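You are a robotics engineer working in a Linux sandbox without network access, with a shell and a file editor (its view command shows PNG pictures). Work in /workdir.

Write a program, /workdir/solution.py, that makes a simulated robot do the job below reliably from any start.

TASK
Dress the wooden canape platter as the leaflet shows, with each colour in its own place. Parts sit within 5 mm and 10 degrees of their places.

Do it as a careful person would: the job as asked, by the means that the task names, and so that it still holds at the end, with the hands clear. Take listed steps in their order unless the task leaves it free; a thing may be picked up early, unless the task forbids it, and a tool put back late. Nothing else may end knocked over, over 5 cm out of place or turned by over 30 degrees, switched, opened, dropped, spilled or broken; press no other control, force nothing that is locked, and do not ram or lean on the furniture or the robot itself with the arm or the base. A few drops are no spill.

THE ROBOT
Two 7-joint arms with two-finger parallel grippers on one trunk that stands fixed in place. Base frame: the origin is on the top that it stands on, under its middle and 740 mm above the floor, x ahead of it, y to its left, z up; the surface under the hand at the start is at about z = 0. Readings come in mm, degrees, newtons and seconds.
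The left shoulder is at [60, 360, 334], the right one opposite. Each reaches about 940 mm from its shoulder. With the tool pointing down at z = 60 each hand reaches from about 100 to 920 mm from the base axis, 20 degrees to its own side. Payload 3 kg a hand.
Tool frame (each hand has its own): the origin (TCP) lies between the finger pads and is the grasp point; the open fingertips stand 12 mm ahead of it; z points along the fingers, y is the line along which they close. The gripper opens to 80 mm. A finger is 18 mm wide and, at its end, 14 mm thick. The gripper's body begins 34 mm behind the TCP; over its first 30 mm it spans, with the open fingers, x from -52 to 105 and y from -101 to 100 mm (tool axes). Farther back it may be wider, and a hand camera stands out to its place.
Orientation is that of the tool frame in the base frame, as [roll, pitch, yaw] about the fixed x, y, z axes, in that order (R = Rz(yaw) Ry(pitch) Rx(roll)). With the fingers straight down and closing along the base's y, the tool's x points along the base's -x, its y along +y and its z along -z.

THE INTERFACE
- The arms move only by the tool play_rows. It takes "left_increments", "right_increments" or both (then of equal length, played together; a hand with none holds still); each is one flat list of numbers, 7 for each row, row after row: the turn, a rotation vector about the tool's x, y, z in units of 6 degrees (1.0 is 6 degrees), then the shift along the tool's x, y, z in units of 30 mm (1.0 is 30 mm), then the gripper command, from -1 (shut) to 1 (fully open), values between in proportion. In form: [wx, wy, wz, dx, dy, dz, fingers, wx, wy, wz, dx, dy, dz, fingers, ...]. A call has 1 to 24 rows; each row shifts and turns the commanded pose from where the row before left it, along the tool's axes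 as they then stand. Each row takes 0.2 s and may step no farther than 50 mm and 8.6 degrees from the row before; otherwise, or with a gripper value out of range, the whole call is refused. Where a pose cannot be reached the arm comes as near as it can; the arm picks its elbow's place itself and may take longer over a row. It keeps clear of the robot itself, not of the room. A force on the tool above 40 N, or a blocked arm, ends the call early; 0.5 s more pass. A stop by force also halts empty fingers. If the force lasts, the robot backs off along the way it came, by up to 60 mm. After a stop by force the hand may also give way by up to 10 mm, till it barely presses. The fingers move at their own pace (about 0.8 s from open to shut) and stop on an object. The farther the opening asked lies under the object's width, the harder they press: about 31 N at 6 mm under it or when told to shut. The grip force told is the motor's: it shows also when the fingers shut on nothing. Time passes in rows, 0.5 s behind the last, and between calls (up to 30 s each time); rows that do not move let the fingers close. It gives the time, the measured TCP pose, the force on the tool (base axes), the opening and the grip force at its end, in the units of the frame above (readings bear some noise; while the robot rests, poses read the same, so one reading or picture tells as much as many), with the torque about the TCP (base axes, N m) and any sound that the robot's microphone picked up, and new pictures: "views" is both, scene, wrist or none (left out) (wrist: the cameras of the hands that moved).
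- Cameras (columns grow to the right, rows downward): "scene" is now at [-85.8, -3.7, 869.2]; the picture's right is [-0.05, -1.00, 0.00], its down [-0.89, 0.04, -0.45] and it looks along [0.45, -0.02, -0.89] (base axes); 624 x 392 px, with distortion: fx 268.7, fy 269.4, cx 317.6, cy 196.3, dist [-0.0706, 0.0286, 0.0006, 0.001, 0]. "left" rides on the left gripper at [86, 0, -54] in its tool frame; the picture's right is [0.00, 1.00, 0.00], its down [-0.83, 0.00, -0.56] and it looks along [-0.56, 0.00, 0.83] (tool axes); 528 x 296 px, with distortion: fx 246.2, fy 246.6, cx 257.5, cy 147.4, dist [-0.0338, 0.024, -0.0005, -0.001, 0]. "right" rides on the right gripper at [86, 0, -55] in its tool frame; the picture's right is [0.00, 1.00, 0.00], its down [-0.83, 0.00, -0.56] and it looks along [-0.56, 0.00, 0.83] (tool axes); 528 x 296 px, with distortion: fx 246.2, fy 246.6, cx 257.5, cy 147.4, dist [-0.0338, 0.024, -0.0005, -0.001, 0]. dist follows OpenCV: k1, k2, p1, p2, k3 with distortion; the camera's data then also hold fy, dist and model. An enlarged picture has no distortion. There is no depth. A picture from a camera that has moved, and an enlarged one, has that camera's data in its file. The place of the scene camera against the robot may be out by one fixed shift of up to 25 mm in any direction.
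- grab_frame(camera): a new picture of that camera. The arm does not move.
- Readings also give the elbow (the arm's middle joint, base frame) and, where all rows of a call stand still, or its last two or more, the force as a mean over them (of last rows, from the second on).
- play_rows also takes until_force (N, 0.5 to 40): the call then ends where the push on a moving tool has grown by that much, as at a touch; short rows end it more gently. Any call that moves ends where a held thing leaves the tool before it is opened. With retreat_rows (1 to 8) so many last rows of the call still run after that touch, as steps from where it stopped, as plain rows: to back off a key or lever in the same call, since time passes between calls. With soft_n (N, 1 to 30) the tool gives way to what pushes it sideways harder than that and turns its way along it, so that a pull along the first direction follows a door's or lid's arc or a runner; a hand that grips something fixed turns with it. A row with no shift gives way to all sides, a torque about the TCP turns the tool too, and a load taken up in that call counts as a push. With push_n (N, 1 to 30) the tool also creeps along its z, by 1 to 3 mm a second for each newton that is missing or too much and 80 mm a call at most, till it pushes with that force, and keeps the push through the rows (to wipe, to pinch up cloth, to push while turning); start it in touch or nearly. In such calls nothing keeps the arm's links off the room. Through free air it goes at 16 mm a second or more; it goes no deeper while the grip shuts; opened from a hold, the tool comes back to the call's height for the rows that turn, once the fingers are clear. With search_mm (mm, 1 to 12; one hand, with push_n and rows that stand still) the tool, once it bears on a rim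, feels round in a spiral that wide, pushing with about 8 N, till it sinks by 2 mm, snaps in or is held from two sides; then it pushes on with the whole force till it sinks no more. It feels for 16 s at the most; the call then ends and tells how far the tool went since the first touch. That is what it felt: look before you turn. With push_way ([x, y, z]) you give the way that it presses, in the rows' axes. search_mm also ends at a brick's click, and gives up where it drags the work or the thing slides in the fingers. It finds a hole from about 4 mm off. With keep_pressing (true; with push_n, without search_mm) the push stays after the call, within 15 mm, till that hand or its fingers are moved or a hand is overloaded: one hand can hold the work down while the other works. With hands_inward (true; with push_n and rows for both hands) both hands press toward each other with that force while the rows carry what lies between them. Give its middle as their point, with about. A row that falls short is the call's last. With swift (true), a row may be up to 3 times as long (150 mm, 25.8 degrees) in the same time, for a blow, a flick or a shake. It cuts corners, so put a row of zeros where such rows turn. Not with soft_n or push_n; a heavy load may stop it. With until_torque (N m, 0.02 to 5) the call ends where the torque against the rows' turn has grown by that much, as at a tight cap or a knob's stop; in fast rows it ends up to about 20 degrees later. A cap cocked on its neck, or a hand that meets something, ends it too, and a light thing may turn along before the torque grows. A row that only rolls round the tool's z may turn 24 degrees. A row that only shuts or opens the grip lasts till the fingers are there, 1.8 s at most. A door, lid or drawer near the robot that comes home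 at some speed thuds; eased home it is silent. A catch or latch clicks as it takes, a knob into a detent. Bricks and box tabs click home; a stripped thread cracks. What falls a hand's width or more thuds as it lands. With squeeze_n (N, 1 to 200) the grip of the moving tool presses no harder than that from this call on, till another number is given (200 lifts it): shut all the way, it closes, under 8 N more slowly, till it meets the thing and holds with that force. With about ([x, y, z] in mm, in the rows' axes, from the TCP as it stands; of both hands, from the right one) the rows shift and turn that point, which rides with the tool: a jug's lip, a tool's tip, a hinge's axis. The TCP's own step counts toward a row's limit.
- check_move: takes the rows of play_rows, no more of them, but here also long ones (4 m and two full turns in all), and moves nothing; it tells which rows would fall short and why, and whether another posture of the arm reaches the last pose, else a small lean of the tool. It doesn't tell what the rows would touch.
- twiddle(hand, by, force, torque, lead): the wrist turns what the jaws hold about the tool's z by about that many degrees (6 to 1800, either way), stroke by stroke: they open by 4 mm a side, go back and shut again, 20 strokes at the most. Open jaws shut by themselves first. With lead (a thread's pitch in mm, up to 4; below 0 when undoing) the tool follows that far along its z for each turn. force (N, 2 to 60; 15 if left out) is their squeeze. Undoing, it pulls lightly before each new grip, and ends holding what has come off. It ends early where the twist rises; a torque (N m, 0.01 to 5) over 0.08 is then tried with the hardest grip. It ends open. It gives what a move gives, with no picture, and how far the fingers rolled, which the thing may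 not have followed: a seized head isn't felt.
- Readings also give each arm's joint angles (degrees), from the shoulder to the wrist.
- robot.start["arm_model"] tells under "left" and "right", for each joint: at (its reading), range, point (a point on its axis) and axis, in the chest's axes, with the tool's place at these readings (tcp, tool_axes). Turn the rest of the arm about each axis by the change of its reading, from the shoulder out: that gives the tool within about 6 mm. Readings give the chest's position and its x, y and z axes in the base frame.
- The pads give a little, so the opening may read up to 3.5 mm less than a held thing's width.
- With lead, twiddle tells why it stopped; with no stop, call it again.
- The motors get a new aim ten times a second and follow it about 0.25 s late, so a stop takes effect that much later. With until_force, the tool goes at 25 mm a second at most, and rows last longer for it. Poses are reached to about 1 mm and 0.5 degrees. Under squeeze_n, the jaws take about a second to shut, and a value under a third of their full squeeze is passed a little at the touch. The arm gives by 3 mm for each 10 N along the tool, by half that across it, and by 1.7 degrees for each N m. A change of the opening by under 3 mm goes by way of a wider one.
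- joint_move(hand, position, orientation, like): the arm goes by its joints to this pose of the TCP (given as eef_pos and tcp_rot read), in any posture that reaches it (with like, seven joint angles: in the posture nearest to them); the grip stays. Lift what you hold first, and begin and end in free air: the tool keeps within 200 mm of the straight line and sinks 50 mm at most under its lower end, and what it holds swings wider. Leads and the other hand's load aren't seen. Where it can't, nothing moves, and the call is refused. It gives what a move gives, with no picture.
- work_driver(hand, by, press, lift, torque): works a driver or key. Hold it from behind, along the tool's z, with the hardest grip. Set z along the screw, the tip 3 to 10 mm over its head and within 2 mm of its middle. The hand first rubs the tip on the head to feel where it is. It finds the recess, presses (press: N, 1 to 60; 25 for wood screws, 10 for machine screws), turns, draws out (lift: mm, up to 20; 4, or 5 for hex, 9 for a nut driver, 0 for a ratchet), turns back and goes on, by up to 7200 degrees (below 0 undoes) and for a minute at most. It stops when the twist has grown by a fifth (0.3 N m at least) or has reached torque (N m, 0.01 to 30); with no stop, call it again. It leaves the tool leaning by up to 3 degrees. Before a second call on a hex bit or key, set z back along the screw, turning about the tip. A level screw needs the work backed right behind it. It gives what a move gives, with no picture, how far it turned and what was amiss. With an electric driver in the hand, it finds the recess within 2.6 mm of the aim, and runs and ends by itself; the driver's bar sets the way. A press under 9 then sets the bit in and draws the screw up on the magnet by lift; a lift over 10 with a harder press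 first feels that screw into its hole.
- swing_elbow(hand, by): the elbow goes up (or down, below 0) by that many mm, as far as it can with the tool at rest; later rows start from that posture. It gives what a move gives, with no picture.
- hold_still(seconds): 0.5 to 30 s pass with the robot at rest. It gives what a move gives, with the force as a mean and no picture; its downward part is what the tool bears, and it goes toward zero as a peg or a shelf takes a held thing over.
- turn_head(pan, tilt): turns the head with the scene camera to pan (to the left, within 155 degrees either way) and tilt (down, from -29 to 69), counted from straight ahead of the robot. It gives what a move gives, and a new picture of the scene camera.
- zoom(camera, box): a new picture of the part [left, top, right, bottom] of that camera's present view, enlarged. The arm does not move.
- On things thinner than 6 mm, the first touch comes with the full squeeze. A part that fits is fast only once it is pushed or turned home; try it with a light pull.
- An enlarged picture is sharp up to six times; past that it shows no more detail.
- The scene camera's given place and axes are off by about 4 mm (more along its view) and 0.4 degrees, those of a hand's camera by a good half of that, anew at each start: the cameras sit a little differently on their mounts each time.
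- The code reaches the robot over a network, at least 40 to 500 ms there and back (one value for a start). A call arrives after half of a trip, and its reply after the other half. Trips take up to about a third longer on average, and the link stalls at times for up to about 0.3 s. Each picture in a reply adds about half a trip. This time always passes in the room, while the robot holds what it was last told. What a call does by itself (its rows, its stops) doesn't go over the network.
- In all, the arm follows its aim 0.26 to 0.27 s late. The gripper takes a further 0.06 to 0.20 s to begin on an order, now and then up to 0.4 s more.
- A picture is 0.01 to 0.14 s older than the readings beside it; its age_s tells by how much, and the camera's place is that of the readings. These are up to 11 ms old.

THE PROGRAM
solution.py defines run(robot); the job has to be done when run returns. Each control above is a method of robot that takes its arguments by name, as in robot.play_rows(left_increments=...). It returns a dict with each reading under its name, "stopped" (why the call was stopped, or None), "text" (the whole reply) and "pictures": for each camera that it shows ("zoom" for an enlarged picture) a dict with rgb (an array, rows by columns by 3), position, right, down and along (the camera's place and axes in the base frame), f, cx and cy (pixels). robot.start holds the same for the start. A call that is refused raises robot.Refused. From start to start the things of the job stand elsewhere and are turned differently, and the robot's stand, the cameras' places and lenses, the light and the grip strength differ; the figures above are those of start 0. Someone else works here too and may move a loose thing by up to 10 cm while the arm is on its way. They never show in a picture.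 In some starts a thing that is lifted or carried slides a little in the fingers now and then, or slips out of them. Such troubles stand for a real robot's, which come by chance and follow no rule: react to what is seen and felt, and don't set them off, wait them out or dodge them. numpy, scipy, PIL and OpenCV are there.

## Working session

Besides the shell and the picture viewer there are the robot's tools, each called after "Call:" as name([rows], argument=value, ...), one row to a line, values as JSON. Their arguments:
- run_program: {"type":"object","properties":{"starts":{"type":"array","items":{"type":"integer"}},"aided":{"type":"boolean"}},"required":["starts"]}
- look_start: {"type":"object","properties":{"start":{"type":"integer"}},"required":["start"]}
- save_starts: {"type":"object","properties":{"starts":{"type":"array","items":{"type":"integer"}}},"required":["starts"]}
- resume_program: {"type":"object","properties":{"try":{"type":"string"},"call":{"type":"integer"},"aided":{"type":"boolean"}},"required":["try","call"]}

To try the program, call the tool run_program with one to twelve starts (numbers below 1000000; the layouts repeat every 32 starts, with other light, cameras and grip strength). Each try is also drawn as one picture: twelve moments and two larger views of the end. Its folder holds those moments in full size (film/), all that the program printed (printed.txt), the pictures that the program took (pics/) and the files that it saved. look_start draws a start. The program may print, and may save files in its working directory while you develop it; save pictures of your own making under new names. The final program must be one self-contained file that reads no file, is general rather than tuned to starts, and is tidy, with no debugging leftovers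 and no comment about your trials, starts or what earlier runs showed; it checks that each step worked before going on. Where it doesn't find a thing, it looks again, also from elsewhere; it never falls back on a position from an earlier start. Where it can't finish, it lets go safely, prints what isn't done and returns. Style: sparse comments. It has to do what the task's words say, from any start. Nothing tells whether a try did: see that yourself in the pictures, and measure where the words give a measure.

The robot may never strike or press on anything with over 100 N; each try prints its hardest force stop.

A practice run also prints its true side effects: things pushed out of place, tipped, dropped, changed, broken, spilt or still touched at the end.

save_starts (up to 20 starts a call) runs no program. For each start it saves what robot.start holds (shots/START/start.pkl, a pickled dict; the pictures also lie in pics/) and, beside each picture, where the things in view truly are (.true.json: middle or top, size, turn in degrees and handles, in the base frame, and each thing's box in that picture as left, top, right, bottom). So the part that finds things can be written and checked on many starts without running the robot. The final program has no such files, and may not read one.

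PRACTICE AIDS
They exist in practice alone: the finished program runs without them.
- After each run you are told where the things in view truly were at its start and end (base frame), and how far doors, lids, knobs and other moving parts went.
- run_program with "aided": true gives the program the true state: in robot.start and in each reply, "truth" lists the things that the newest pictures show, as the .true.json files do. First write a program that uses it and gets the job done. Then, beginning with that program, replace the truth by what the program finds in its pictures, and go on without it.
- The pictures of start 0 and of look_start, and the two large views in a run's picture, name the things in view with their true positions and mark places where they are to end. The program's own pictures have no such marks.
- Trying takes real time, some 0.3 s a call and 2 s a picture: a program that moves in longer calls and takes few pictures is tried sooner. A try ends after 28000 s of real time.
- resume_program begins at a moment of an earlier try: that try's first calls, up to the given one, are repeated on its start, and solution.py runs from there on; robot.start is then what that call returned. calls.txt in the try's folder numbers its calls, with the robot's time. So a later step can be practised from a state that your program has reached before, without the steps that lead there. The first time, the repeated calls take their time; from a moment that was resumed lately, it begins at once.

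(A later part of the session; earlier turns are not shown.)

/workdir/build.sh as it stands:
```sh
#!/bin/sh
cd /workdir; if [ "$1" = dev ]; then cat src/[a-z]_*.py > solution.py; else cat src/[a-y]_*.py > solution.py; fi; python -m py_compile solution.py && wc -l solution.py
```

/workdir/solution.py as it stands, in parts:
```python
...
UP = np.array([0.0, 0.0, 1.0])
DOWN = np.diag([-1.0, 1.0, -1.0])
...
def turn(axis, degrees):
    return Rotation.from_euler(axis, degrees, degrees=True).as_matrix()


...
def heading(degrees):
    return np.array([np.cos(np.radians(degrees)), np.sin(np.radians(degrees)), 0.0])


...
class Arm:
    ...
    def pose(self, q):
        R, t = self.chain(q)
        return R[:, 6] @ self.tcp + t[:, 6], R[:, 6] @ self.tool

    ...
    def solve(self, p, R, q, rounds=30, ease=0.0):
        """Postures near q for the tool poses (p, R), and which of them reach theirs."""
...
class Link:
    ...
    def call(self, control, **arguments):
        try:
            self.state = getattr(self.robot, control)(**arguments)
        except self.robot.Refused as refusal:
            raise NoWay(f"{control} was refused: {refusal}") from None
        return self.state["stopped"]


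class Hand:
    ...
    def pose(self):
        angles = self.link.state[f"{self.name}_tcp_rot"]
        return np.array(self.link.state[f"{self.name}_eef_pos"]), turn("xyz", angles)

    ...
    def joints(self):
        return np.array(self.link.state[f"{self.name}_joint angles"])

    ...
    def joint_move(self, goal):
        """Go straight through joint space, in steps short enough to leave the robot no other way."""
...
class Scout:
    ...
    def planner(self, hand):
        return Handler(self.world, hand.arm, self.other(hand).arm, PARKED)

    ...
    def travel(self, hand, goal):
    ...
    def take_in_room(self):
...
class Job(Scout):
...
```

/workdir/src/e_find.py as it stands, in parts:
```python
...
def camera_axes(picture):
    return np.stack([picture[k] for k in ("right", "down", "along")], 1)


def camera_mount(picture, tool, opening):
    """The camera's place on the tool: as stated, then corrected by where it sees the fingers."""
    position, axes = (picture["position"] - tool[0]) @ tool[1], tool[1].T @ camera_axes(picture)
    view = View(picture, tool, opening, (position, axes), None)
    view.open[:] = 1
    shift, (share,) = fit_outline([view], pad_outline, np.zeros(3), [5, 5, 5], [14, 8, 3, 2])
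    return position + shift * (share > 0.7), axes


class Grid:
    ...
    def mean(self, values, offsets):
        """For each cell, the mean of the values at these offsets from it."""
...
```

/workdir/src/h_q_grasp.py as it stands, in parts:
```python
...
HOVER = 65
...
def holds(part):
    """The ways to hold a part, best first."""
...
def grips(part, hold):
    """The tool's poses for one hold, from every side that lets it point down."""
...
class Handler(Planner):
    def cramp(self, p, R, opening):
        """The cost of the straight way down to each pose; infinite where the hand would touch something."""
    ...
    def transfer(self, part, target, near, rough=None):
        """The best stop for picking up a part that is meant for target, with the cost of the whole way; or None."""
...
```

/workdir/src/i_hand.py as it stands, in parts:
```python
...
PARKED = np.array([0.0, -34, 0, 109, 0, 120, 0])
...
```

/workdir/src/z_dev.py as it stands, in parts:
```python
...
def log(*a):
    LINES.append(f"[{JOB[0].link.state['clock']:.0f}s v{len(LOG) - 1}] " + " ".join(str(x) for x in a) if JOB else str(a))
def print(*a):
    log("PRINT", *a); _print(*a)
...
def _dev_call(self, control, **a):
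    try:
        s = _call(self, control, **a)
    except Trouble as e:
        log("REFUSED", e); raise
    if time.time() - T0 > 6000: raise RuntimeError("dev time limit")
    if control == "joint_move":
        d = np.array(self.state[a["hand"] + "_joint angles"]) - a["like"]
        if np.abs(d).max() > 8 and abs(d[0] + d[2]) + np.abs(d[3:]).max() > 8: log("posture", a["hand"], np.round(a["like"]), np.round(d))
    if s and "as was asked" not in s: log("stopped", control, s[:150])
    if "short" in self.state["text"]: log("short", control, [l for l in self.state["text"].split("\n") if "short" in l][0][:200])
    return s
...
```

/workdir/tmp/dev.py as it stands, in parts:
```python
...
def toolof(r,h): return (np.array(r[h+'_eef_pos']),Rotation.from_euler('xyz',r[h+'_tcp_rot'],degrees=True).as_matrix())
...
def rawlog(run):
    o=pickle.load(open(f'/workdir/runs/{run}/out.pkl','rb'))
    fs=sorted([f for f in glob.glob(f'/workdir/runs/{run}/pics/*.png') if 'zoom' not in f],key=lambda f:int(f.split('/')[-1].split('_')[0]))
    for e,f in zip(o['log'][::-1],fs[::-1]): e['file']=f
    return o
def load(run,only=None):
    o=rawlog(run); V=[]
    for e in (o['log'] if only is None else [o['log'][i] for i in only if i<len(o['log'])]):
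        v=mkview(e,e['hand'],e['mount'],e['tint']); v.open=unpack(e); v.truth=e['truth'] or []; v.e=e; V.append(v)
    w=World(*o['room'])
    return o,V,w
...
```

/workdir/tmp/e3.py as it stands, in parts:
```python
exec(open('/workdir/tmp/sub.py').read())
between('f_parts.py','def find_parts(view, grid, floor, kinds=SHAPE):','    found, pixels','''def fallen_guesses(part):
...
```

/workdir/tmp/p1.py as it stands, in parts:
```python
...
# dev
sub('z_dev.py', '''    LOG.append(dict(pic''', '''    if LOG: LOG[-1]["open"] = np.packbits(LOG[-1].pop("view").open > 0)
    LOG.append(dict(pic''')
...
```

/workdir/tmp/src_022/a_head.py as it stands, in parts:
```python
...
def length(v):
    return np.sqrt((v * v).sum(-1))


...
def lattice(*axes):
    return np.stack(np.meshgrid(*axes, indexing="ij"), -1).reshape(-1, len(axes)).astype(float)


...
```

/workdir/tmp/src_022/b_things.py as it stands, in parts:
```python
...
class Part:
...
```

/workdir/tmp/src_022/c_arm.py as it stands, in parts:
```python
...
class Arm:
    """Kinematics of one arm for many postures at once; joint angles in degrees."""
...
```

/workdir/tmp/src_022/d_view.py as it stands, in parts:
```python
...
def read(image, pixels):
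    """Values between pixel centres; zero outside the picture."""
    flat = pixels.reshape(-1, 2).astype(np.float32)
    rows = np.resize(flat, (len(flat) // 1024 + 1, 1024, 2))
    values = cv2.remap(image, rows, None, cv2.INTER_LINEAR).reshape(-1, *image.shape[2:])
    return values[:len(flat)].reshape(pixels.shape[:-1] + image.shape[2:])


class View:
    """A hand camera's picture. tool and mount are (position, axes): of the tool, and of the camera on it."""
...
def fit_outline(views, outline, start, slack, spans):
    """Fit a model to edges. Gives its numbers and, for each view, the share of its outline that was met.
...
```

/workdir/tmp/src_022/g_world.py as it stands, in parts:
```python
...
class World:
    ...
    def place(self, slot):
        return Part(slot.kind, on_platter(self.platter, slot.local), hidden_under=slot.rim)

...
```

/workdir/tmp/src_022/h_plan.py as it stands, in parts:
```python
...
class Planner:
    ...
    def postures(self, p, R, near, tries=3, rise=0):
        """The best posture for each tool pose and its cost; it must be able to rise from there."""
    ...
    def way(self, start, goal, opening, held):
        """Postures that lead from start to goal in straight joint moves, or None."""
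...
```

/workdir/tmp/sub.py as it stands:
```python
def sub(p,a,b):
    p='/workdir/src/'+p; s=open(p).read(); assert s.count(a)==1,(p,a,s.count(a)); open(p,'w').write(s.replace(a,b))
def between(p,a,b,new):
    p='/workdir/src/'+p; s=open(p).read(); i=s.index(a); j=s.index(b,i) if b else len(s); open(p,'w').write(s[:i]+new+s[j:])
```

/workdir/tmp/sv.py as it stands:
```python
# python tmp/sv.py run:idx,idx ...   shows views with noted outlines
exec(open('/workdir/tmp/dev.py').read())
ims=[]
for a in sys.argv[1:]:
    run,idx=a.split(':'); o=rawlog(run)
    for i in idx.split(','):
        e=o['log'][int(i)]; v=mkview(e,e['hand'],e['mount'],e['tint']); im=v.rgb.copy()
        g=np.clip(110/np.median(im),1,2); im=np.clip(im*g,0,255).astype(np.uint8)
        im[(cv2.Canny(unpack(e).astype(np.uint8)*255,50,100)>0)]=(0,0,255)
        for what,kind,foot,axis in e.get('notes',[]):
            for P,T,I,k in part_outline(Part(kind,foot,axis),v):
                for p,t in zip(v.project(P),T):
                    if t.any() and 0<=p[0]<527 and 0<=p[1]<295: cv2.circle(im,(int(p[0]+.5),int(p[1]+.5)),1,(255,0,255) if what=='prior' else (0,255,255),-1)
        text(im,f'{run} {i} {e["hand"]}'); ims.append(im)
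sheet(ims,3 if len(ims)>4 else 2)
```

```bash
cd /workdir; cat > tmp/m1.py <<'E'
exec(open('/workdir/tmp/dev.py').read())
import json
ims=[]
for run in sys.argv[1:]:
  o=rawlog(run)
  for h in ('left','right'):
    e=next(e for e in o['log'] if e['hand']==h)
    j=json.load(open(f'/workdir/runs/{run}/pics/000_{h}.json')); 
    # calibration on several pictures
    out=[]
    for e2 in [e for e in o['log'] if e['hand']==h and e['r'][h+'_opening']>78][:6]:
        e2['pic']['rgb']=np.array(Image.open(e2['file']).convert('RGB'))
        tool=toolof(e2['r'],h); pic=e2['pic']; position, axes = (pic["position"] - tool[0]) @ tool[1], tool[1].T @ camera_axes(pic)
        v=View(pic,tool,e2['r'][h+'_opening'],(position,axes),None); v.open[:]=1
        shift,(share,)=fit_outline([v], pad_outline, np.zeros(3), [5, 5, 5], [14, 8, 3, 2]); out.append(f'{shift.round(1)} {share:.2f}')
    print(run,h,'used',(e['mount'][0]-position).round(1),'|',' '.join(out))
E
python tmp/m1.py 023_start84 023_start82 023_start80 023_start75 023_start79 023_start66 023_start78 023_start71 023_start81 023_start83 023_start76 023_start77
```

```text
023_start84 left used [ 2.2 -0.6 -0.4] | [ 2.6 -0.7 -0.1] 1.00 [ 3.2 -1.3  0. ] 1.00 [3.3 0.3 0.6] 1.00 [ 3.  -0.7 -0.2] 1.00 [ 2.9 -0.7 -0.3] 1.00 [ 2.  -0.7 -0.4] 1.00
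023_start84 right used [ 0.  -0.2  0.2] | [ 7.4 -4.   0.9] 0.68 [ 0.9  0.4 -6.2] 0.28 [ 7.9 -4.1  1.7] 0.62 [-3.4  3.2  7.2] 1.00 [ 3.6 -2.4  2.7] 0.72 [ 7.8 -4.5  1.4] 0.75
023_start82 left used [ 4.5 -1.5 -3.9] | [ 4.7 -1.5 -4.4] 1.00 [ 4.6 -1.5 -4.1] 1.00 [ 4.6  0.  -4.1] 1.00 [ 4.7 -1.2 -4.6] 1.00 [ 4.8 -0.8 -3.9] 1.00 [ 4.7 -1.4 -4.2] 1.00
023_start82 right used [ 2.3  1.1 -1.3] | [ 2.3  1.2 -2. ] 1.00 [ 2.1  1.2 -2. ] 1.00 [ 1.8  1.4 -1.6] 1.00 [ 1.9  0.4 -1.4] 1.00 [ 1.2  1.4 -1.9] 1.00 [ 2.3  1.2 -1.5] 1.00
023_start80 left used [ 1.6  1.8 -0.2] | [ 1.4  1.4 -0.3] 1.00 [1.7 1.1 0. ] 1.00 [ 1.5  1.6 -0.2] 1.00 [ 1.4  1.8 -0.3] 1.00 [ 2.   1.  -0.7] 1.00 [ 1.8  1.8 -0.4] 1.00
023_start80 right used [ 2.1 -1.4  0. ] | [ 2.  -0.9  0.1] 1.00 [ 1.7 -0.8 -0.3] 1.00 [ 2.6 -0.7  0.3] 1.00 [ 2.4 -1.4 -0.2] 1.00 [ 2.2 -0.6  0. ] 1.00 [ 1.9 -1.6 -0.2] 1.00
023_start75 left used [1.3 0.5 0.6] | [1.4 1.1 0.5] 1.00 [1.6 0.7 0.9] 1.00 [1.7 2.2 1.2] 1.00 [1.4 0.9 0.9] 1.00 [1.  0.9 0.2] 1.00 [1.4 0.5 0.5] 1.00
023_start75 right used [ 0.9  1.7 -2.3] | [ 1.1  1.8 -2.4] 1.00 [ 0.5  1.4 -2.5] 1.00 [ 1.2  1.6 -2.5] 1.00 [ 0.8  1.3 -2.7] 1.00 [ 0.   1.8 -2.4] 1.00 [ 1.1  1.8 -2.5] 1.00
023_start79 left used [ 2.4 -1.7 -1.8] | [ 2.1 -1.9 -2.1] 1.00 [ 2.5 -2.  -2.2] 1.00 [ 1.9 -2.  -2.1] 1.00 [ 2.6 -1.8 -2.2] 1.00 [ 1.7 -1.9 -2.2] 1.00 [ 2.7 -1.6 -2. ] 1.00
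023_start79 right used [ 1.1 -2.2 -3.4] | [ 1.2 -2.5 -3.3] 1.00 [ 1.2 -2.1 -3.2] 1.00 [ 1.4 -1.9 -3.5] 1.00 [ 1.  -2.3 -2.7] 1.00 [ 1.2 -2.2 -3.1] 1.00 [ 1.  -2.4 -3.4] 1.00
023_start66 left used [-1.7 -0.8  0.8] | [-2.2 -0.6  0.5] 1.00 [-2.  -0.7  0.9] 1.00 [-2.1 -0.6  0.8] 1.00 [-2.6 -0.9  0.4] 1.00 [-2.9  0.4  1. ] 1.00 [-1.6 -0.5  0.9] 1.00
023_start66 right used [1.2 0.2 0.2] | [1.8 0.3 0.5] 1.00 [2.  0.3 0.6] 1.00 [1.9 0.3 0.6] 1.00 [1.7 0.7 0.6] 1.00 [1.  0.5 0.3] 1.00 [1.2 0.3 0.2] 1.00
023_start78 left used [ 1.   0.8 -0.3] | [1.  1.5 0.2] 1.00 [ 1.   0.7 -0.4] 1.00
023_start78 right used [-0.1 -0.7 -0.3] | [-0.6 -0.5 -0.9] 1.00 [-0.4 -0.8 -0.3] 1.00 [-0.4 -0.8 -0.9] 1.00 [-0.4 -0.4 -0.2] 1.00 [ 0.  -0.1  0.1] 1.00 [-0.2 -1.2 -0.3] 1.00
023_start71 left used [ 3.   1.6 -0.9] | [ 2.7  1.5 -1.7] 1.00 [ 1.2  1.8 -2.4] 1.00 [ 2.6  1.9 -1.1] 1.00 [ 2.4  2.2 -1.1] 1.00 [ 1.9  2.5 -0.4] 1.00 [ 2.9  1.7 -0.9] 1.00
023_start71 right used [-2.4  3.6 -3. ] | [-2.5  3.6 -2.9] 1.00 [-2.5  3.7 -3.4] 1.00 [-2.2  3.5 -3.2] 1.00 [-3.2  2.5 -2.9] 1.00 [-3.3  2.3 -1.6] 1.00 [-2.3  3.4 -3. ] 1.00
023_start81 left used [ 1.4 -0.1 -0.3] | [ 1.2  0.3 -0.2] 1.00 [2.  0.8 0.2] 1.00 [ 1.3 -0.6 -0.6] 1.00 [2.6 1.1 0.6] 1.00 [ 1.5 -0.2 -0.8] 1.00 [ 1.6 -0.1 -0.3] 1.00
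023_start81 right used [-0.8  2.5  1.6] | [-0.6  1.7  2.3] 1.00 [-0.   3.   2.8] 1.00 [-0.6  2.1  2.3] 1.00 [-0.1  2.3  2.6] 1.00 [-0.5  3.4  3.3] 1.00 [-0.7  2.8  1.9] 1.00
023_start83 left used [ 3.9 -0.4  0.1] | [ 3.6  1.4 -0.3] 1.00 [ 3.2  1.2 -0.7] 1.00 [ 3.5  1.6 -0.1] 1.00 [ 3.   1.5 -0.5] 1.00 [ 3.8 -0.4 -0.1] 1.00
023_start83 right used [ 2.5 -1.8 -3.2] | [ 2.  -1.8 -3.6] 1.00 [ 2.5 -2.1 -3.1] 1.00 [ 2.6 -2.2 -3. ] 1.00 [ 2.9 -2.1 -2.9] 1.00 [ 3.  -1.6 -3.1] 1.00 [ 2.5 -1.8 -3.3] 1.00
023_start76 left used [-1.4  0.7 -0.2] | [-1.3  0.8 -0.3] 1.00 [-1.3  0.6  0.1] 1.00 [-1.3  0.3 -0.8] 1.00 [-2.5  0.5 -0.7] 1.00 [-2.1 -0.   0. ] 1.00 [-1.7  0.6 -0. ] 1.00
023_start76 right used [ 0.9 -0.1  1.1] | [ 0.8 -0.4  0.5] 1.00 [ 0.8 -0.5  1.1] 1.00 [ 1.  -0.2  1.2] 1.00 [ 0.7 -0.1  1.3] 1.00 [0.8 0.  1. ] 1.00 [ 0.8 -0.2  1.1] 1.00
023_start77 left used [ 2.5 -0.6 -3. ] | [ 2.6 -0.8 -3.2] 1.00 [ 2.1 -0.6 -3.4] 1.00 [ 2.3 -0.7 -3. ] 1.00 [ 2.3 -0.8 -3. ] 1.00 [ 2.5 -0.5 -2.9] 1.00 [ 2.6 -0.7 -3.1] 1.00
023_start77 right used [ 1.  -0.7 -2.4] | [ 0.3 -1.2 -3. ] 1.00 [ 0.3 -1.1 -3.4] 1.00 [ 0.3 -0.7 -3.2] 1.00 [ 0.4 -0.5 -3.3] 1.00 [ 0.9 -0.1 -2.8] 1.00 [ 1.1 -0.2 -2.2] 1.00
```

View /workdir/runs/023_start84/pics/000_right.png

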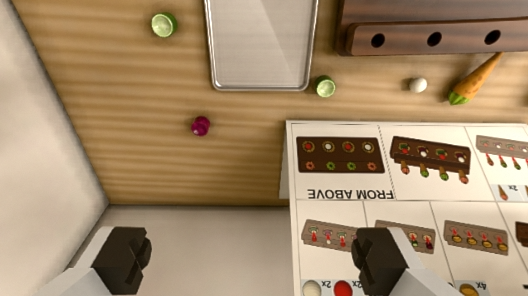

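```bash
cd /workdir; python - <<'E'
exec(open('tmp/sub.py').read())
sub('e_find.py','''    shift, (share,) = fit_outline([view], pad_outline, np.zeros(3), [5, 5, 5], [14, 8, 3, 2])
    return position + shift * (share > 0.7), axes
''','''    fits = [fit_outline([view], pad_outline, guess, [5, 5, 5], [10, 6, 3, 2]) for guess in lattice(*[[-5, 0, 5]] * 3)]
    shift, (share,) = max(fits, key=lambda fit: fit[1][0] - length(fit[0]) / 150)
    return position + shift * (share > 0.7), axes
''')
E
cat > tmp/m2.py <<'E'
exec(open('/workdir/tmp/dev.py').read())
def cal(pic,tool,op):
    position, axes = (pic["position"] - tool[0]) @ tool[1], tool[1].T @ camera_axes(pic)
    v=View(pic,tool,op,(position,axes),None); v.open[:]=1
    old,(s,)=fit_outline([v], pad_outline, np.zeros(3), [5, 5, 5], [14, 8, 3, 2])
    fits = [fit_outline([v], pad_outline, guess, [5, 5, 5], [10, 6, 3, 2]) for guess in lattice(*[[-5, 0, 5]] * 3)]
    shift, (share,) = max(fits, key=lambda fit: fit[1][0] - length(fit[0]) / 150)
    far=max([f[1][0] for f in fits if length(f[0]-shift)>2.5],default=0); n=sum(length(f[0]-shift)<1 for f in fits)
    return old,s,shift,share,far,n
R=[]
for s in range(36):
    st=pickle.load(open(f'/workdir/shots/{s}/start.pkl','rb'))
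    for h in('left','right'):
        r=cal(st['pictures'][h],toolof(st,h),st[h+'_opening']); R.append(r)
        if length(r[0]-r[2])>0.7 or r[3]<0.95 or r[4]>0.85: print(s,h,*r)
print('n',sorted(r[5] for r in R)[:10],'far',sorted(round(r[4],2) for r in R)[-8:],np.std([r[2] for r in R],0),np.mean([r[2] for r in R],0))
o=rawlog('023_start84')
for e2 in [e for e in o['log'] if e['hand']=='right' and e['r']['right_opening']>78][:6]:
    e2['pic']['rgb']=np.array(Image.open(e2['file']).convert('RGB')); print(*cal(e2['pic'],toolof(e2['r'],'right'),e2['r']['right_opening']))
E
time python tmp/m2.py
```

```text
n [np.int64(5), np.int64(6), np.int64(6), np.int64(6), np.int64(6), np.int64(6), np.int64(6), np.int64(6), np.int64(7), np.int64(7)] far [np.float64(0.75), np.float64(0.75), np.float64(0.75), np.float64(0.75), np.float64(0.75), np.float64(0.75), np.float64(0.78), np.float64(0.82)] [2.1  1.41 2.23] [-0.14  0.22 -0.22]
[ 7.42 -4.02  0.92] 0.675 [-3.46  2.88  7.12] 1.0 0.7083333333333334 5
[ 0.89  0.43 -6.25] 0.275 [-3.17  2.38  8.01] 1.0 0.7 3
[ 7.92 -4.11  1.71] 0.625 [-2.94  2.76  7.83] 1.0 0.675 4
[-3.44  3.22  7.15] 1.0 [-3.44  3.22  7.15] 1.0 0.7857142857142857 4
[ 3.59 -2.45  2.68] 0.725 [-4.01  2.27  6.84] 1.0 0.725 5
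[ 7.83 -4.55  1.38] 0.75 [-2.95  2.28  7.47] 1.0 0.775 4
real	0m47.871s
user	0m45.644s
sys	0m1.124s
```

```bash
cd /workdir; python tmp/an.py 023_start71 0 999 | cut -c1-170 | head -60
```

```text
v3 platter found anew [367.6 -78.6 150] 0.9285714285714286 [0.5 0.9]
v3 platter [367.6 -78.6 150] [0.5 0.9] 3.561282789386376
v9 held tart right [475.1 -107.1 87.6] tilt 0.1 s 0.76 err [0.1 -0.1 -0.4] T 6 | sh [0.5 0.2 0.4] prior err [0.6 -0.2 0] open 47.5 s0 0.76
v33 STOP play_rows (right hand): the held thing left the tool; the commanded pose is now the m
v33 PRINT the beetroot slipped out of the fingers
v36 way up beetroot [0 -0 1]
v57 plan tomato left [177.8 -364.8 10.7] None
v57 PRINT no hand can take up the tomato
v58 plan tomato right [178.1 -365 10.7] ((18.1), True_, ([-61, 51, -60]), 32)
v58 REFUSED joint_move was refused: it found no way there; nothing moved
v58 PRINT joint_move was refused: it found no way there; nothing moved
v59 plan tomato right [178.1 -365 10.8] ((58.3), True_, ([-61, 51, -60]), 32)
v59 REFUSED joint_move was refused: it found no way there; nothing moved
v59 PRINT joint_move was refused: it found no way there; nothing moved
v60 plan tomato right [178.3 -364.7 10.7] ((98.0), True_, ([-61, 51, -60]), 32)
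v60 REFUSED joint_move was refused: it found no way there; nothing moved
v60 PRINT joint_move was refused: it found no way there; nothing moved
v61 plan tomato right [177.9 -364.5 10.8] ((137.9), True_, ([-61, 51, -60]), 32)
v61 REFUSED joint_move was refused: it found no way there; nothing moved
v61 PRINT joint_move was refused: it found no way there; nothing moved
v62 plan tomato right [178 -365.1 10.8] ((178.1), True_, ([-61, 51, -60]), 32)
v62 REFUSED joint_move was refused: it found no way there; nothing moved
v62 PRINT joint_move was refused: it found no way there; nothing moved
v63 plan tomato left [177.8 -364.8 10.7] None
v63 PRINT no hand can take up the tomato
v64 plan tomato right [178.2 -364.9 10.8] ((217.8), True_, ([-61, 51, -60]), 32)
v64 REFUSED joint_move was refused: it found no way there; nothing moved
v64 PRINT joint_move was refused: it found no way there; nothing moved
v65 plan tomato left [177.7 -364.8 10.8] None
v65 PRINT no hand can take up the tomato
v66 plan tomato left [177.7 -364.8 10.7] None
v66 PRINT no hand can take up the tomato
v67 plan tomato right [178.2 -364.9 10.8] ((257.7), True_, ([-61, 51, -60]), 32)
v67 REFUSED joint_move was refused: it found no way there; nothing moved
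v67 PRINT joint_move was refused: it found no way there; nothing moved
v68 plan tomato right [178 -365.2 10.8] ((298.8), True_, ([-61, 51, -60]), 32)
v68 REFUSED joint_move was refused: it found no way there; nothing moved
v68 PRINT joint_move was refused: it found no way there; nothing moved
v68 PRINT Giving up: the tomato cannot be put in its place
v68 PRINT Not done: the platter lacks tomato, salmon, avocado, avocado, salmon.
v68 real 2780 cpu 474 MB 141
```

```bash
cd /workdir; python tmp/sv.py 023_start71:57,58,63,68; python - <<'E'
import json,glob,numpy as np
# distance of each start's parts from the arm feet
for s in range(36):
    T={}
    for f in glob.glob(f'/workdir/shots/{s}/pics/*.true.json'):
        j=json.load(open(f)); j=j if isinstance(j,list) else j.get('things',j)
        for t in j:
            c=t.get('centre') or t.get('middle')
            if c: T[t['name'],tuple(c)]=c
    near=[(k[0],[round(x) for x in c[:2]],round(np.hypot(c[0]-60,abs(c[1])-360))) for k,c in T.items() if np.hypot(c[0]-60,abs(c[1])-360)<150]
    if near: print(s,near)
E
grep "stock tomato" runs/023_start71/log.txt; tail -5 runs/023_start71/calls.txt | cut -c1-300; grep -n "" runs/023_start71/calls.txt | sed -n '300,312p' | cut -c1-330
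```

```text
0 [('mozzarella pearl', [103, -222], 145)]
5 [('tart shell', [118, 252], 123)]
8 [('cucumber cup', [117, -233], 139)]
14 [('tart shell', [198, -405], 145)]
17 [('tart shell', [162, 261], 142), ('beetroot cup', [168, -282], 133)]
18 [('cherry tomato', [97, -220], 145)]
19 [('beetroot cup', [154, -447], 128)]
21 [('cherry tomato', [193, -336], 135)]
23 [('cherry tomato', [102, -250], 118), ('tart shell', [151, 245], 147)]
28 [('mozzarella pearl', [100, -219], 147)]
32 [('mozzarella pearl', [103, -222], 145)]
[45s v6]   stock tomato [ 177.9 -367.1   11.2] tilt 0.0 yaw -135.7 1.00 608
[45s v6]   stock tomato [ 480.1 -341.7   15. ] tilt 0.0 yaw -6.6 1.00 433
327 934.5 s grab_frame
328 952.3 s joint_move
329 953.9 s joint_move
330 955.8 s joint_move
331 957.7 s joint_move
300:300 693.8 s joint_move
301:301 703.8 s joint_move
302:302 703.9 s grab_frame
303:303 719.7 s joint_move
304:304 721.5 s joint_move
305:305 723.4 s joint_move
306:306 733.8 s joint_move
307:307 734.0 s grab_frame
308:308 750.2 s joint_move
309:309 760.3 s joint_move
310:310 760.4 s grab_frame
311:311 785.4 s joint_move
312:312 785.5 s grab_frame
```

View /workdir/tmp/g.png

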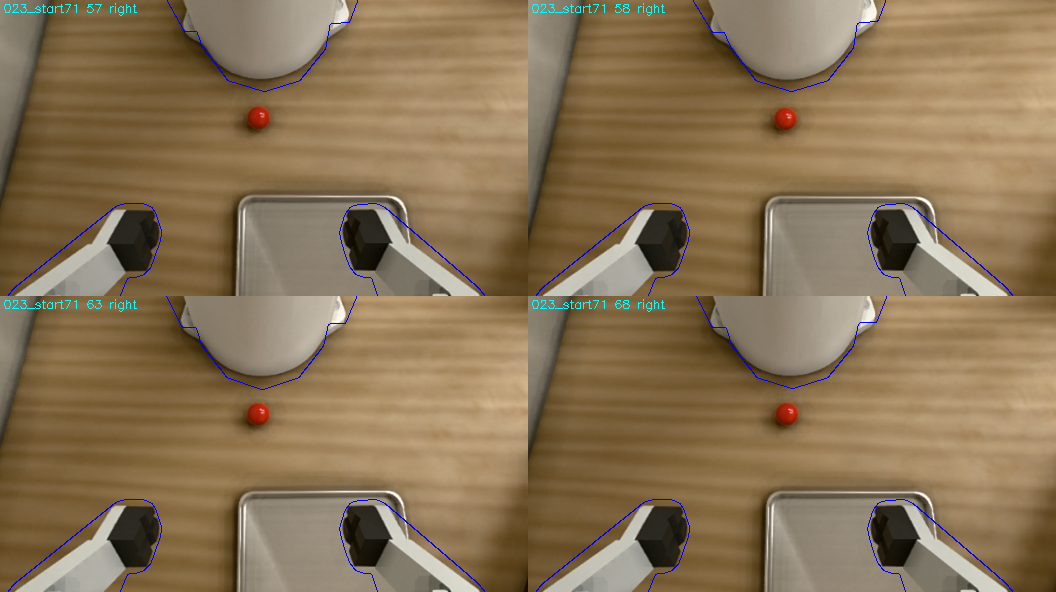

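```bash
cd /workdir; cat tmp/t5.py | head -40; cat > tmp/w.py <<'E'
exec(open('/workdir/tmp/dev.py').read())
ST=pickle.load(open('/workdir/shots/0/start.pkl','rb')); ARM={h:Arm(ST,h) for h in('left','right')}
def world_of(run):
    o=rawlog(run); w=World(*o['room']); w.wood,w.from_tray,w.from_clutter=o['wood'],o['trays'],o['clutter']; return o,w
def handler(w,h): return Handler(w,ARM[h],ARM['left' if h=='right' else 'right'],PARKED)
E
cat > tmp/t7.py <<'E'
exec(open('/workdir/tmp/w.py').read())
o,w=world_of('023_start71'); a=ARM['right']; print(a.low,a.high); print(a.points, a.tcp, a.at)
part=Part('tomato',np.array([178.,-365,0.3])); w.loose=[part]; q0=np.array(o['log'][58]['r']['right_joint angles']); print('from',q0)
pl=handler(w,'right')
for hold in holds(part):
    p,R=grips(part,hold); c=pl.cramp(p,R,32); f=np.isfinite(c)
    if f.any():
        q,cost=pl.postures(p[f],R[f],q0,12,rise=HOVER); print(hold,[(np.round(r[:,2],2).tolist(),round(x,1)) for r,x in zip(R[f],cost)])
        for qq,x in zip(q,cost):
            if np.isfinite(x): print('   ',qq.round())
s=pl.transfer(part,w.place(w.slots[9]),q0); print(s and (s.hover,pl.way(q0,s.hover,80,None)))
E
python tmp/t7.py
```

```text
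exec(open('/workdir/tmp/dev.py').read())
import re
cases=[('016_start1',1,72,(528,75),()),('016_start1',1,94,(562,74),()),('016_start3',3,59,(494,-65),()),('016_start10',10,63,(547,180),()),('016_start9',9,64,(278,-38),()),('016_start9',9,69,(538,54),(0,)),('016_start23',23,77,(479,222),(0,3))]
for run,s,k,c,cones in [cases[int(a)] for a in sys.argv[1:]]:
    o,V,w=load(run,[0,1]+list(range(2,12))+[k-2,k-1,k]); st=pickle.load(open(f'/workdir/shots/{s}/start.pkl','rb'))
    t=[t for e in o['log'][:k+1] for t in e['truth'] or [] if 'platter' in t['name']][-1]; w.platter=np.array([*t['centre'][:2],t['yaw']])
    for v in V[:2]: w.note_table(v)
    for v in V[2:12]: w.take_stock(v)
    w.loose=[p for p in w.loose if p.shape=='cone']
    for sl in w.slots[:12]: sl.filled=True
    for j in cones: w.slots[12+j].filled=True
    for v in V[12:]: v.open=v.unmasked.copy() if v is V[-1] else v.open; w.take_stock(v)
    cone=min(w.loose,key=lambda p:length(p.middle[:2]-c)); w.loose=[p for p in w.loose if p is cone or (p.shape=='cone' and length(p.middle-cone.middle)>20 and not cones)]
    arms=[Arm(st,h) for h in('left','right')]; Hs=[Handler(w,arms[k],arms[1-k],PARKED) for k in (0,1)]; target=w.place(w.slots[15])
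    yaw=lambda p:round(np.degrees(np.arctan2(p.axis[1],p.axis[0])))
    t0=time.time(); r=Hs[0].transfer(cone,target,PARKED); print(run,cone.middle,yaw(cone),'plan',r and round(r.cost,1),f'{time.time()-t0:.0f}s')
    for n in range(12):
        t0=time.time(); r=Hs[0].stroke(cone,PARKED)
        if r is None: print('   none',f'{time.time()-t0:.0f}s'); break
        w.loose.remove(cone); cone=r[2]; w.loose.append(cone); print('   ',round(r[0].cost,1),r[0].R[:,2].round(1),r[1].round(),'->',cone.middle.round(),yaw(cone),f'{time.time()-t0:.0f}s')
    r=Hs[0].transfer(cone,target,PARKED); print('   plan',r and (round(r.cost,1),r.direct))
[-164.  -99. -164.    6. -164.  -33. -209.] [164.  99. 164. 174. 164. 179. 119.]
[[  59.7 -359.9  333.9]
 [  59.7 -359.9  333.9]
 [  36.4 -360.8  649.1]
 [ 118.4 -353.6  655.1]
 [ 488.1 -321.7  526.3]
 [ 488.1 -321.7  526.3]
 [ 575.8 -314.2  419.3]] [ 575.8 -314.2  319.3] [  2.17  -4.22   2.85 125.49   0.24  58.73   4.87]
from [  4.8  -3.2  -0.3 156.2  -2.1  74.7   8.3]
Hold(cost=6.185537190082645, tilt=-31, height=np.float64(12.293676241745052), shift=-7, skew=0, lift=0) [([-0.45, 0.26, -0.86], np.float64(inf))]
Hold(cost=10.003719008264463, tilt=53, height=np.float64(11.665447518759478), shift=7, skew=0, lift=0) [([-0.61, 0.51, -0.6], np.float64(inf))]
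(array([ 63.52,  16.95, -77.18, 168.83,  34.01,  67.67, -12.1 ]), [array([ 50.36,  13.51, -65.53, 151.32,  16.83,  92.9 ,   4.33]), array([ 63.52,  16.95, -77.18, 168.83,  34.01,  67.67, -12.1 ])])
```

```bash
cd /workdir; for s in 66 78 81; do echo == $s; python tmp/an.py 023_start$s 0 999 | cut -c1-150 | head -42; done
```

```text
== 66
v43 PRINT the mozzarella has gone from its place
v44 PRINT the mozzarella has gone from its place
v47 plan mozzarella right [298.7 -494.9 11.4] ((41.0), True_, ([-0, -0, -100]), 47)
v48 REFUSED joint_move was refused: it found no way there; nothing moved
v48 PRINT joint_move was refused: it found no way there; nothing moved
v48 aside [237.6 -22.7 16.5]
v48 REFUSED joint_move was refused: it found no way there; nothing moved
v48 PRINT joint_move was refused: it found no way there; nothing moved
v48 aside [239.2 -23.5 16.5]
v48 REFUSED joint_move was refused: it found no way there; nothing moved
v48 PRINT joint_move was refused: it found no way there; nothing moved
v48 aside [241.1 -23.4 16.5]
v48 REFUSED joint_move was refused: it found no way there; nothing moved
v48 PRINT joint_move was refused: it found no way there; nothing moved
v48 aside [236.4 -19.9 16.5]
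v56 held mozzarella right [360.7 -136.7 114.1] tilt 0.7 s 0.01 err [-0.3 0.3 3.1] T 1 | sh [-0.6 0.1 -1.8] prior err [-0.9 0.1 1.3] open 21.5 s0 0.06
v62 PRINT the mozzarella has gone from its place
v69 plan salmon right [504.1 47.2 10.9] ((51.3), True_, ([2, -4, -100]), 46)
v73 plan avocado right [504.7 -45 11.6] ((53.1), True_, ([-45, -22, -86]), 46)
v81 REFUSED joint_move was refused: it found no way there; nothing moved
v81 PRINT joint_move was refused: it found no way there; nothing moved
v82 plan salmon left [264.9 311.8 11.4] ((15.6), True_, ([-10, -22, -97]), 46)
v83 PRINT the salmon does not go into its place
v83 aside [219.8 -48.8 21.8]
v89 PRINT The platter is dressed.
v89 real 3398 cpu 620 MB 141
== 78
v3 platter [289 -600.3 -90.3] [0.7 0.8] 4.2012995001451285
v8 plan tart right [196 -405.3 10.7] ((22.6), False, ([-23, 8, -97]), 73)
v9 aside [69.4 -668.5 20]
v9 REFUSED joint_move was refused: it found no way there; nothing moved
v9 PRINT joint_move was refused: it found no way there; nothing moved
v9 aside [67 -668.6 20]
v9 REFUSED joint_move was refused: it found no way there; nothing moved
v9 PRINT joint_move was refused: it found no way there; nothing moved
v9 aside [64.8 -667.5 20]
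v9 REFUSED joint_move was refused: it found no way there; nothing moved
v9 PRINT joint_move was refused: it found no way there; nothing moved
v9 aside [70.9 -667.8 20]
v64 plan avocado right [404.3 -454.5 12.6] ((56.5), False, ([2, 35, -94]), 52)
v65 aside [131.7 -608.7 25.4]
v66 plan salmon right [5.4 -500.1 12.7] ((23.9), False, ([-29, 73, -62]), 58)
v67 STOP play_rows (right hand): the held thing left the tool; the commanded pose is now the m
v67 PRINT the salmon slipped out of the fingers
v68 placed salmon right [333.7 -492.6 67] tilt 0.0 yaw 0.0 s 0.00 | off [0 0 0]
v68 placed salmon right [332.4 -708.6 67] tilt 0.0 yaw 0.0 s 0.00 | off [0 0 0]
v69 plan salmon left [100 -187.1 12.4] ((22.8), False, ([19, -15, -97]), 52)
v70 aside [543.6 -255.8 22]
v71 plan avocado right [418.2 -577.3 12.2] ((17.1), False, ([-0, -3, -100]), 46)
v72 aside [130.6 -699.4 19.5]
v83 held salmon right [331.9 -706.8 132.9] tilt 0.8 yaw 111.8 s 0.79 err [-0.1 1.2 -4.1] T 1 yaw -174.0 | sh [1.3 0.2 1.1] prior err [0.2 -0.1 -5.2] o
v87 plan salmon left [10.9 -491 11.3] None
v87 PRINT no hand can take up the salmon
v88 plan salmon left [10.9 -491 11.3] None
v88 PRINT no hand can take up the salmon
v89 plan salmon left [10.9 -491 11.3] None
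v89 PRINT no hand can take up the salmon
v90 plan salmon left [10.9 -491 11.3] None
v90 PRINT no hand can take up the salmon
v91 plan salmon left [10.9 -491 11.3] None
v91 PRINT no hand can take up the salmon
v92 plan salmon left [10.9 -491 11.3] None
v92 PRINT no hand can take up the salmon
v93 plan salmon left [10.9 -491 11.3] None
v93 PRINT no hand can take up the salmon
v94 plan salmon left [10.9 -491 11.3] None
v94 PRINT no hand can take up the salmon
v95 plan salmon left [10.9 -491 11.3] None
v95 PRINT no hand can take up the salmon
== 81
v3 platter [335.6 6.7 -179.7] [0.9 0.9] 2.6157406573935678
v37 PRINT the cucumber was not caught
v40 way up cucumber [0 0 1]
v55 held mozzarella left [292.1 33.7 108.6] tilt 1.4 s 0.27 err [-5.9 -3.3 -2.4] T 3 | sh [-6.8 0.8 4.5] prior err [1.1 -0 0.2] open 21.8 s0 0.18
v60 PRINT the tomato does not go into its place
v60 aside [610.8 -472.3 18.6]
v67 plan avocado right [527 110.7 12] ((56.2), False, ([10, -17, -98]), 78)
v68 aside [235.3 -149.9 20]
v68 REFUSED joint_move was refused: it found no way there; nothing moved
v68 PRINT joint_move was refused: it found no way there; nothing moved
v68 aside [228.9 -160.9 20]
v82 plan salmon left [552.4 30.9 11.4] ((23.3), False, ([40, 23, -89]), 58)
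v83 aside [204.5 -172.7 18.1]
v90 PRINT The platter is dressed.
v90 real 2850 cpu 427 MB 143
```

```bash
cd /workdir; python - <<'E'
exec(open('/workdir/tmp/w.py').read())
for run,idx in (('023_start66',(47,48,49,50,80,81,82)),('023_start78',(8,9,10)),('023_start81',(67,68,69))):
    o=rawlog(run)
    for i in idx:
        e=o['log'][i]; h=e['hand']; r=e['r']; print(run,i,h,e['file'][-14:],np.round(r[h+'_joint angles']),np.round(r[h+'_eef_pos']),np.round(toolof(r,h)[1][:,2],2),np.round(toolof(r,h)[1][:,0],2))
E
grep -A22 "REFUSED" -m1 runs/023_start66/log.txt | head -12 | cut -c1-120; sed -n '225,262p' runs/023_start66/calls.txt | tr '\n' ';'
```

```text
023_start66 47 right /266_right.png [-14.   0.  -5. 144. -11.  69. -11.] [ 369. -497.  166.] [-0.56  0.   -0.83] [-0.83  0.    0.56]
023_start66 48 right /272_right.png [   8.   17.  -47.  149. -146.  -22.   40.] [ 298. -498.   84.] [-0.  0. -1.] [-0.34 -0.94 -0.  ]
023_start66 49 right /295_right.png [ 25.  15.   2. 115.  14.  81.  21.] [ 466. -101.  214.] [-0.56  0.   -0.83] [-0.83  0.    0.56]
023_start66 50 right /297_right.png [ 23.  19.   0. 115.  12.  64.  16.] [ 540. -114.  178.] [-0.34  0.05 -0.94] [-0.94 -0.03  0.34]
023_start66 80 right /467_right.png [  10.   16.    6.  130.   39.   73. -151.] [ 436. -139.  151.] [-0.59  0.49 -0.64] [ 0.5  -0.4  -0.77]
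023_start66 81 right /472_right.png [  31.   29.   35.  128.  -28.   -2. -184.] [265. 241. 167.] [-0.    0.56 -0.83] [0.   0.83 0.56]
023_start66 82 right /478_right.png [54. 37.  8. 93. 36. 56. 68.] [327. 276. 166.] [-0.49  0.28 -0.83] [-0.71  0.42  0.56]
023_start78 8 right /044_right.png [-17.  -1.   3. 153.  -3.  75. -16.] [ 294. -428.  148.] [-0.71  0.13 -0.69] [-0.7  -0.11  0.7 ]
023_start78 9 right /050_right.png [  21.   14.  -47.  161. -160.  -25.  -25.] [ 200. -407.   86.] [-0.23  0.08 -0.97] [ 0.91 -0.34 -0.24]
023_start78 10 right /079_right.png [-43.  -0.  13. 136. -17.  75. -22.] [ 363. -600.  215.] [-0.56  0.   -0.83] [-0.83 -0.    0.56]
023_start81 67 right /413_right.png [ 61.  46.  -3.  75. -28.  79. -51.] [495. 173. 169.] [ 0.28 -0.49 -0.83] [ 0.41 -0.72  0.56]
023_start81 68 right /418_right.png [ 59.  42. -14.  95.  -3.  47.  90.] [537. 114.  85.] [ 0.11 -0.17 -0.98] [-0.76  0.62 -0.19]
023_start81 69 right /440_right.png [ 62.  21.   2. 106. -15.  85. -21.] [338.  83. 217.] [ 0.   -0.56 -0.83] [ 0.   -0.83  0.56]
[610s v48] REFUSED joint_move was refused: it found no way there; nothing moved
[610s v48] PRINT joint_move was refused: it found no way there; nothing moved
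[610s v48] aside [237.6 -22.7  16.5]
[610s v48] REFUSED joint_move was refused: it found no way there; nothing moved
[610s v48] PRINT joint_move was refused: it found no way there; nothing moved
[610s v48] aside [239.2 -23.5  16.5]
[616s v48] REFUSED joint_move was refused: it found no way there; nothing moved
[616s v48] PRINT joint_move was refused: it found no way there; nothing moved
[616s v48] aside [241.1 -23.4  16.5]
[616s v48] REFUSED joint_move was refused: it found no way there; nothing moved
[616s v48] PRINT joint_move was refused: it found no way there; nothing moved
[616s v48] aside [236.4 -19.9  16.5]
225 556.9 s joint_move;226 557.2 s grab_frame;227 589.6 s joint_move;228 591.5 s joint_move;229 593.5 s joint_move;230 596.6 s play_rows;231 596.9 s grab_frame;232 598.1 s play_rows;233 601.4 s play_rows;234 602.4 s play_rows;235 604.6 s play_rows;236 608.0 s play_rows;237 610.2 s play_rows;238 615.6 s joint_move;239 620.2 s joint_move;240 621.2 s play_rows;241 624.5 s play_rows;242 625.4 s play_rows;243 627.5 s play_rows;244 628.9 s play_rows;245 631.2 s play_rows;246 634.0 s joint_move;247 635.8 s joint_move;248 637.4 s play_rows;249 637.7 s grab_frame;250 645.0 s joint_move;251 645.3 s grab_frame;252 650.6 s joint_move;253 653.8 s play_rows;254 654.0 s grab_frame;255 655.3 s play_rows;256 658.5 s play_rows;257 659.5 s play_rows;258 661.7 s play_rows;259 664.7 s play_rows;260 666.9 s play_rows;261 669.1 s joint_move;262 669.4 s grab_frame;
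```

```bash
cd /workdir; cat > tmp/x_probe.py <<'E'

def _rows_to(hand, poses):
    p, R = hand.pose; rows = []
    for P, Q in poses:
        rows += [*(Rotation.from_matrix(R.T @ Q).as_rotvec(degrees=True) / 6), *((P - p) @ R / 30), 0.0]; p, R = P, Q
    return [float(x) for x in rows]

def _probe(self):
    self.take_in_room(); self.leave = lambda: 0; robot = self.link.robot; out = []
    left, right = self.hands
    # wrist self-collision
    for j6 in (25, 15, 5, -5, -15, -25):
        line = ""
        for j7 in range(-195, 115, 20):
            q = np.array([0, 5, 0, 75, 0, j6, j7], float); (p,), (R,) = left.arm.pose(q)
            try:
                self.link.call("joint_move", hand="left", position=p.tolist(), like=q.tolist(), orientation=Rotation.from_matrix(R).as_euler("xyz", degrees=True).tolist())
                line += "." if np.abs(left.joints - q).max() < 6 else "o"
            except NoWay: line += "X"
            if line[-1] != ".":
                with suppress(NoWay): left.joint_move(np.array([0, 5, 0, 75, 0, 45, j7 + 20 if j7 < 90 else j7], float))
        log("j6", j6, line)
        with suppress(NoWay): left.joint_move(np.array([0, 5, 0, 75, 0, 45, left.joints[6]], float)); left.joint_move(np.array([0, 5, 0, 75, 0, 45, -195.]))
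    left.joint_move(PARKED)
    # keep-out round the right pedestal
    for hand in (left, right):
      for bearing in (0, 30, -30):
        out_ = heading(bearing)
        for tilt, flip in ((0, 0), (-14, 0), (-26, 0), (-31, 0), (42, 180), (53, 180), (60, 180)):
            R = turn("z", bearing + flip + 180) @ turn("y", tilt) @ DOWN
            if R[:, 2] @ out_ > 0.01: R = turn("z", 180) @ R
            if tilt == 0 and R[:, 0] @ out_ < 0: R = turn("z", 180) @ R
            p = np.array([60, -360, 0]) + 260 * out_ + 150 * UP; pl = self.planner(hand)
            q, c = pl.postures((p - 120 * out_ - 135 * UP)[None], R[None], hand.joints, 24)
            if np.isinf(c[0]): q, c = pl.postures((p - 90 * out_ - 110 * UP)[None], R[None], hand.joints, 24)
            if np.isinf(c[0]): log("no posture", hand.name, bearing, tilt); continue
            q = hand.arm.solve(p[None], R[None], q, 30)[0][0]
            try: self.travel(hand, q)
            except Trouble as e: log("no way", hand.name, bearing, tilt, e); continue
            for z in (16, 80):
                poses = [(np.array([60, -360, z]) + r * out_, R) for r in [230, 190] + list(range(160, 94, -3))]
                text = robot.check_move(**{hand.name + "_increments": _rows_to(hand, poses[:24])})["text"]
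                out.append(dict(hand=hand.name, bearing=bearing, tilt=tilt, z=z, R=R, q=q, text=text))
    pickle.dump(out, open("probe.pkl", "wb"))
Job.dress = _probe
E
python - <<'E'
exec(open('/workdir/tmp/sub.py').read())
sub('z_dev.py','log("REFUSED", e); raise','log("REFUSED", str(e)[:12], np.round(self.state[a["hand"] + "_joint angles"]) if "like" in a else "", np.round(a.get("like", 0)), np.round(a.get("position", 0))); raise')
E
./build.sh dev; cat tmp/x_probe.py >> solution.py
```

```text
1861 solution.py
```

Call:
run_program(starts=[7], aided=true)

```text
start 7: the program ran to its end; ended at 537 s after 284 calls; force stops 0; side effects: none; picture: runs/024_start7/film.png
truly, at the start (base frame, mm): canape platter middle [368.0, -78.0, 24.0], turned 150.0 degrees; tart shell middle [493.0, 318.0, 8.0], turned 145.0 degrees; beetroot cup middle [450.0, -256.0, 15.0], turned -11.0 degrees; mozzarella pearl middle [382.0, -470.0, 11.0], turned -20.0 degrees; salmon cone middle [387.0, 105.0, 11.0], turned -67.0 degrees; tart shell middle [321.0, 178.0, 12.0], turned 105.0 degrees; cucumber cup middle [495.0, -439.0, 11.0], turned -119.0 degrees; avocado cone middle [590.0, 276.0, 11.0], turned -158.0 degrees; tart shell middle [235.0, 306.0, 12.0], turned -45.0 degrees; beetroot cup middle [619.0, -289.0, 11.0], turned -145.0 degrees; mozzarella pearl middle [404.0, -416.0, 11.0], turned 126.0 degrees; avocado cone middle [468.0, 113.0, 11.0], turned -52.0 degrees; tart shell middle [321.0, 292.0, 12.0], turned 145.0 degrees; cucumber cup middle [143.0, -232.0, 11.0], turned 134.0 degrees; cherry tomato middle [480.0, -340.0, 15.0], turned 90.0 degrees; salmon cone middle [463.0, 168.0, 49.0], turned 90.0 degrees
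truly, at the end (base frame, mm): canape platter middle [368.0, -78.0, 24.0], turned 150.0 degrees; tart shell middle [493.0, 318.0, 8.0], turned 145.0 degrees; beetroot cup middle [450.0, -256.0, 15.0], turned -11.0 degrees; mozzarella pearl middle [382.0, -470.0, 11.0], turned -20.0 degrees; salmon cone middle [387.0, 105.0, 11.0], turned -67.0 degrees; tart shell middle [321.0, 178.0, 12.0], turned 105.0 degrees; cucumber cup middle [495.0, -439.0, 11.0], turned -119.0 degrees; cherry tomato middle [179.0, -365.0, 11.0], turned 39.0 degrees; avocado cone middle [590.0, 276.0, 11.0], turned -158.0 degrees; tart shell middle [235.0, 306.0, 12.0], turned -45.0 degrees; beetroot cup middle [619.0, -289.0, 11.0], turned -145.0 degrees; mozzarella pearl middle [404.0, -416.0, 11.0], turned 126.0 degrees; avocado cone middle [468.0, 113.0, 11.0], turned -52.0 degrees; tart shell middle [321.0, 292.0, 12.0], turned 145.0 degrees; cucumber cup middle [143.0, -232.0, 11.0], turned 134.0 degrees; cherry tomato middle [480.0, -340.0, 15.0], turned 90.0 degrees
Not done: the platter lacks tart, tart, tart, tart, beetroot, cucumber, beetroot, cucumber, mozzarella, tomato, mozzarella, tomato, salmon, avocado, avocado, salmon.
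```

```bash
cd /workdir; grep -v "posture left\|posture right" runs/024_start7/log.txt | grep -v REFUSED | cut -c1-140 | head -40; python - <<'E'
import pickle
P=pickle.load(open('/workdir/runs/024_start7/probe.pkl','rb')); print(len(P))
for k in (0,5): print(P[k]['text'][:1500]); print('--')
E
```

```text
[66s v1] j6 25 ....oooooooooo..
[122s v1] j6 15 oooo........oooo
[186s v1] j6 5 .....ooooooooo..
[237s v1] j6 -5 oo............oo
[300s v1] j6 -15 o..o..o.o..o.o.o
[358s v1] j6 -25 ....o...o...o..o
[521s v1] stopped joint_move stopped (right hand): the arm was blocked; the commanded pose is now the measured one
[521s v1] no way right -30 -14 stopped (right hand): the arm was blocked; the commanded pose is now the measured one
[522s v1] stopped joint_move stopped (right hand): the arm was blocked; the commanded pose is now the measured one
[522s v1] no way right -30 -26 stopped (right hand): the arm was blocked; the commanded pose is now the measured one
[536s v1] PRINT Not done: the platter lacks tart, tart, tart, tart, beetroot, cucumber, beetroot, cucumber, mozzarella, tomato, mozzarella, 
[536s v1] real 373 cpu 13 MB 131
54
left hand would fall short: row 11, 12, 13, 14, 15, 16, 17, 18, 19, 20, 21, 22, 23, 24 (row 11: the arm would meet the robot's body; short by 6.0 mm and 0.0 degrees; no clear posture reaches the last pose from here)
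--
left hand would fall short: row 17, 18, 19, 20, 21, 22, 23, 24 (row 17: the arm would meet the robot's body; short by 5.0 mm and 0.0 degrees; no clear posture reaches the last pose from here)
--
```

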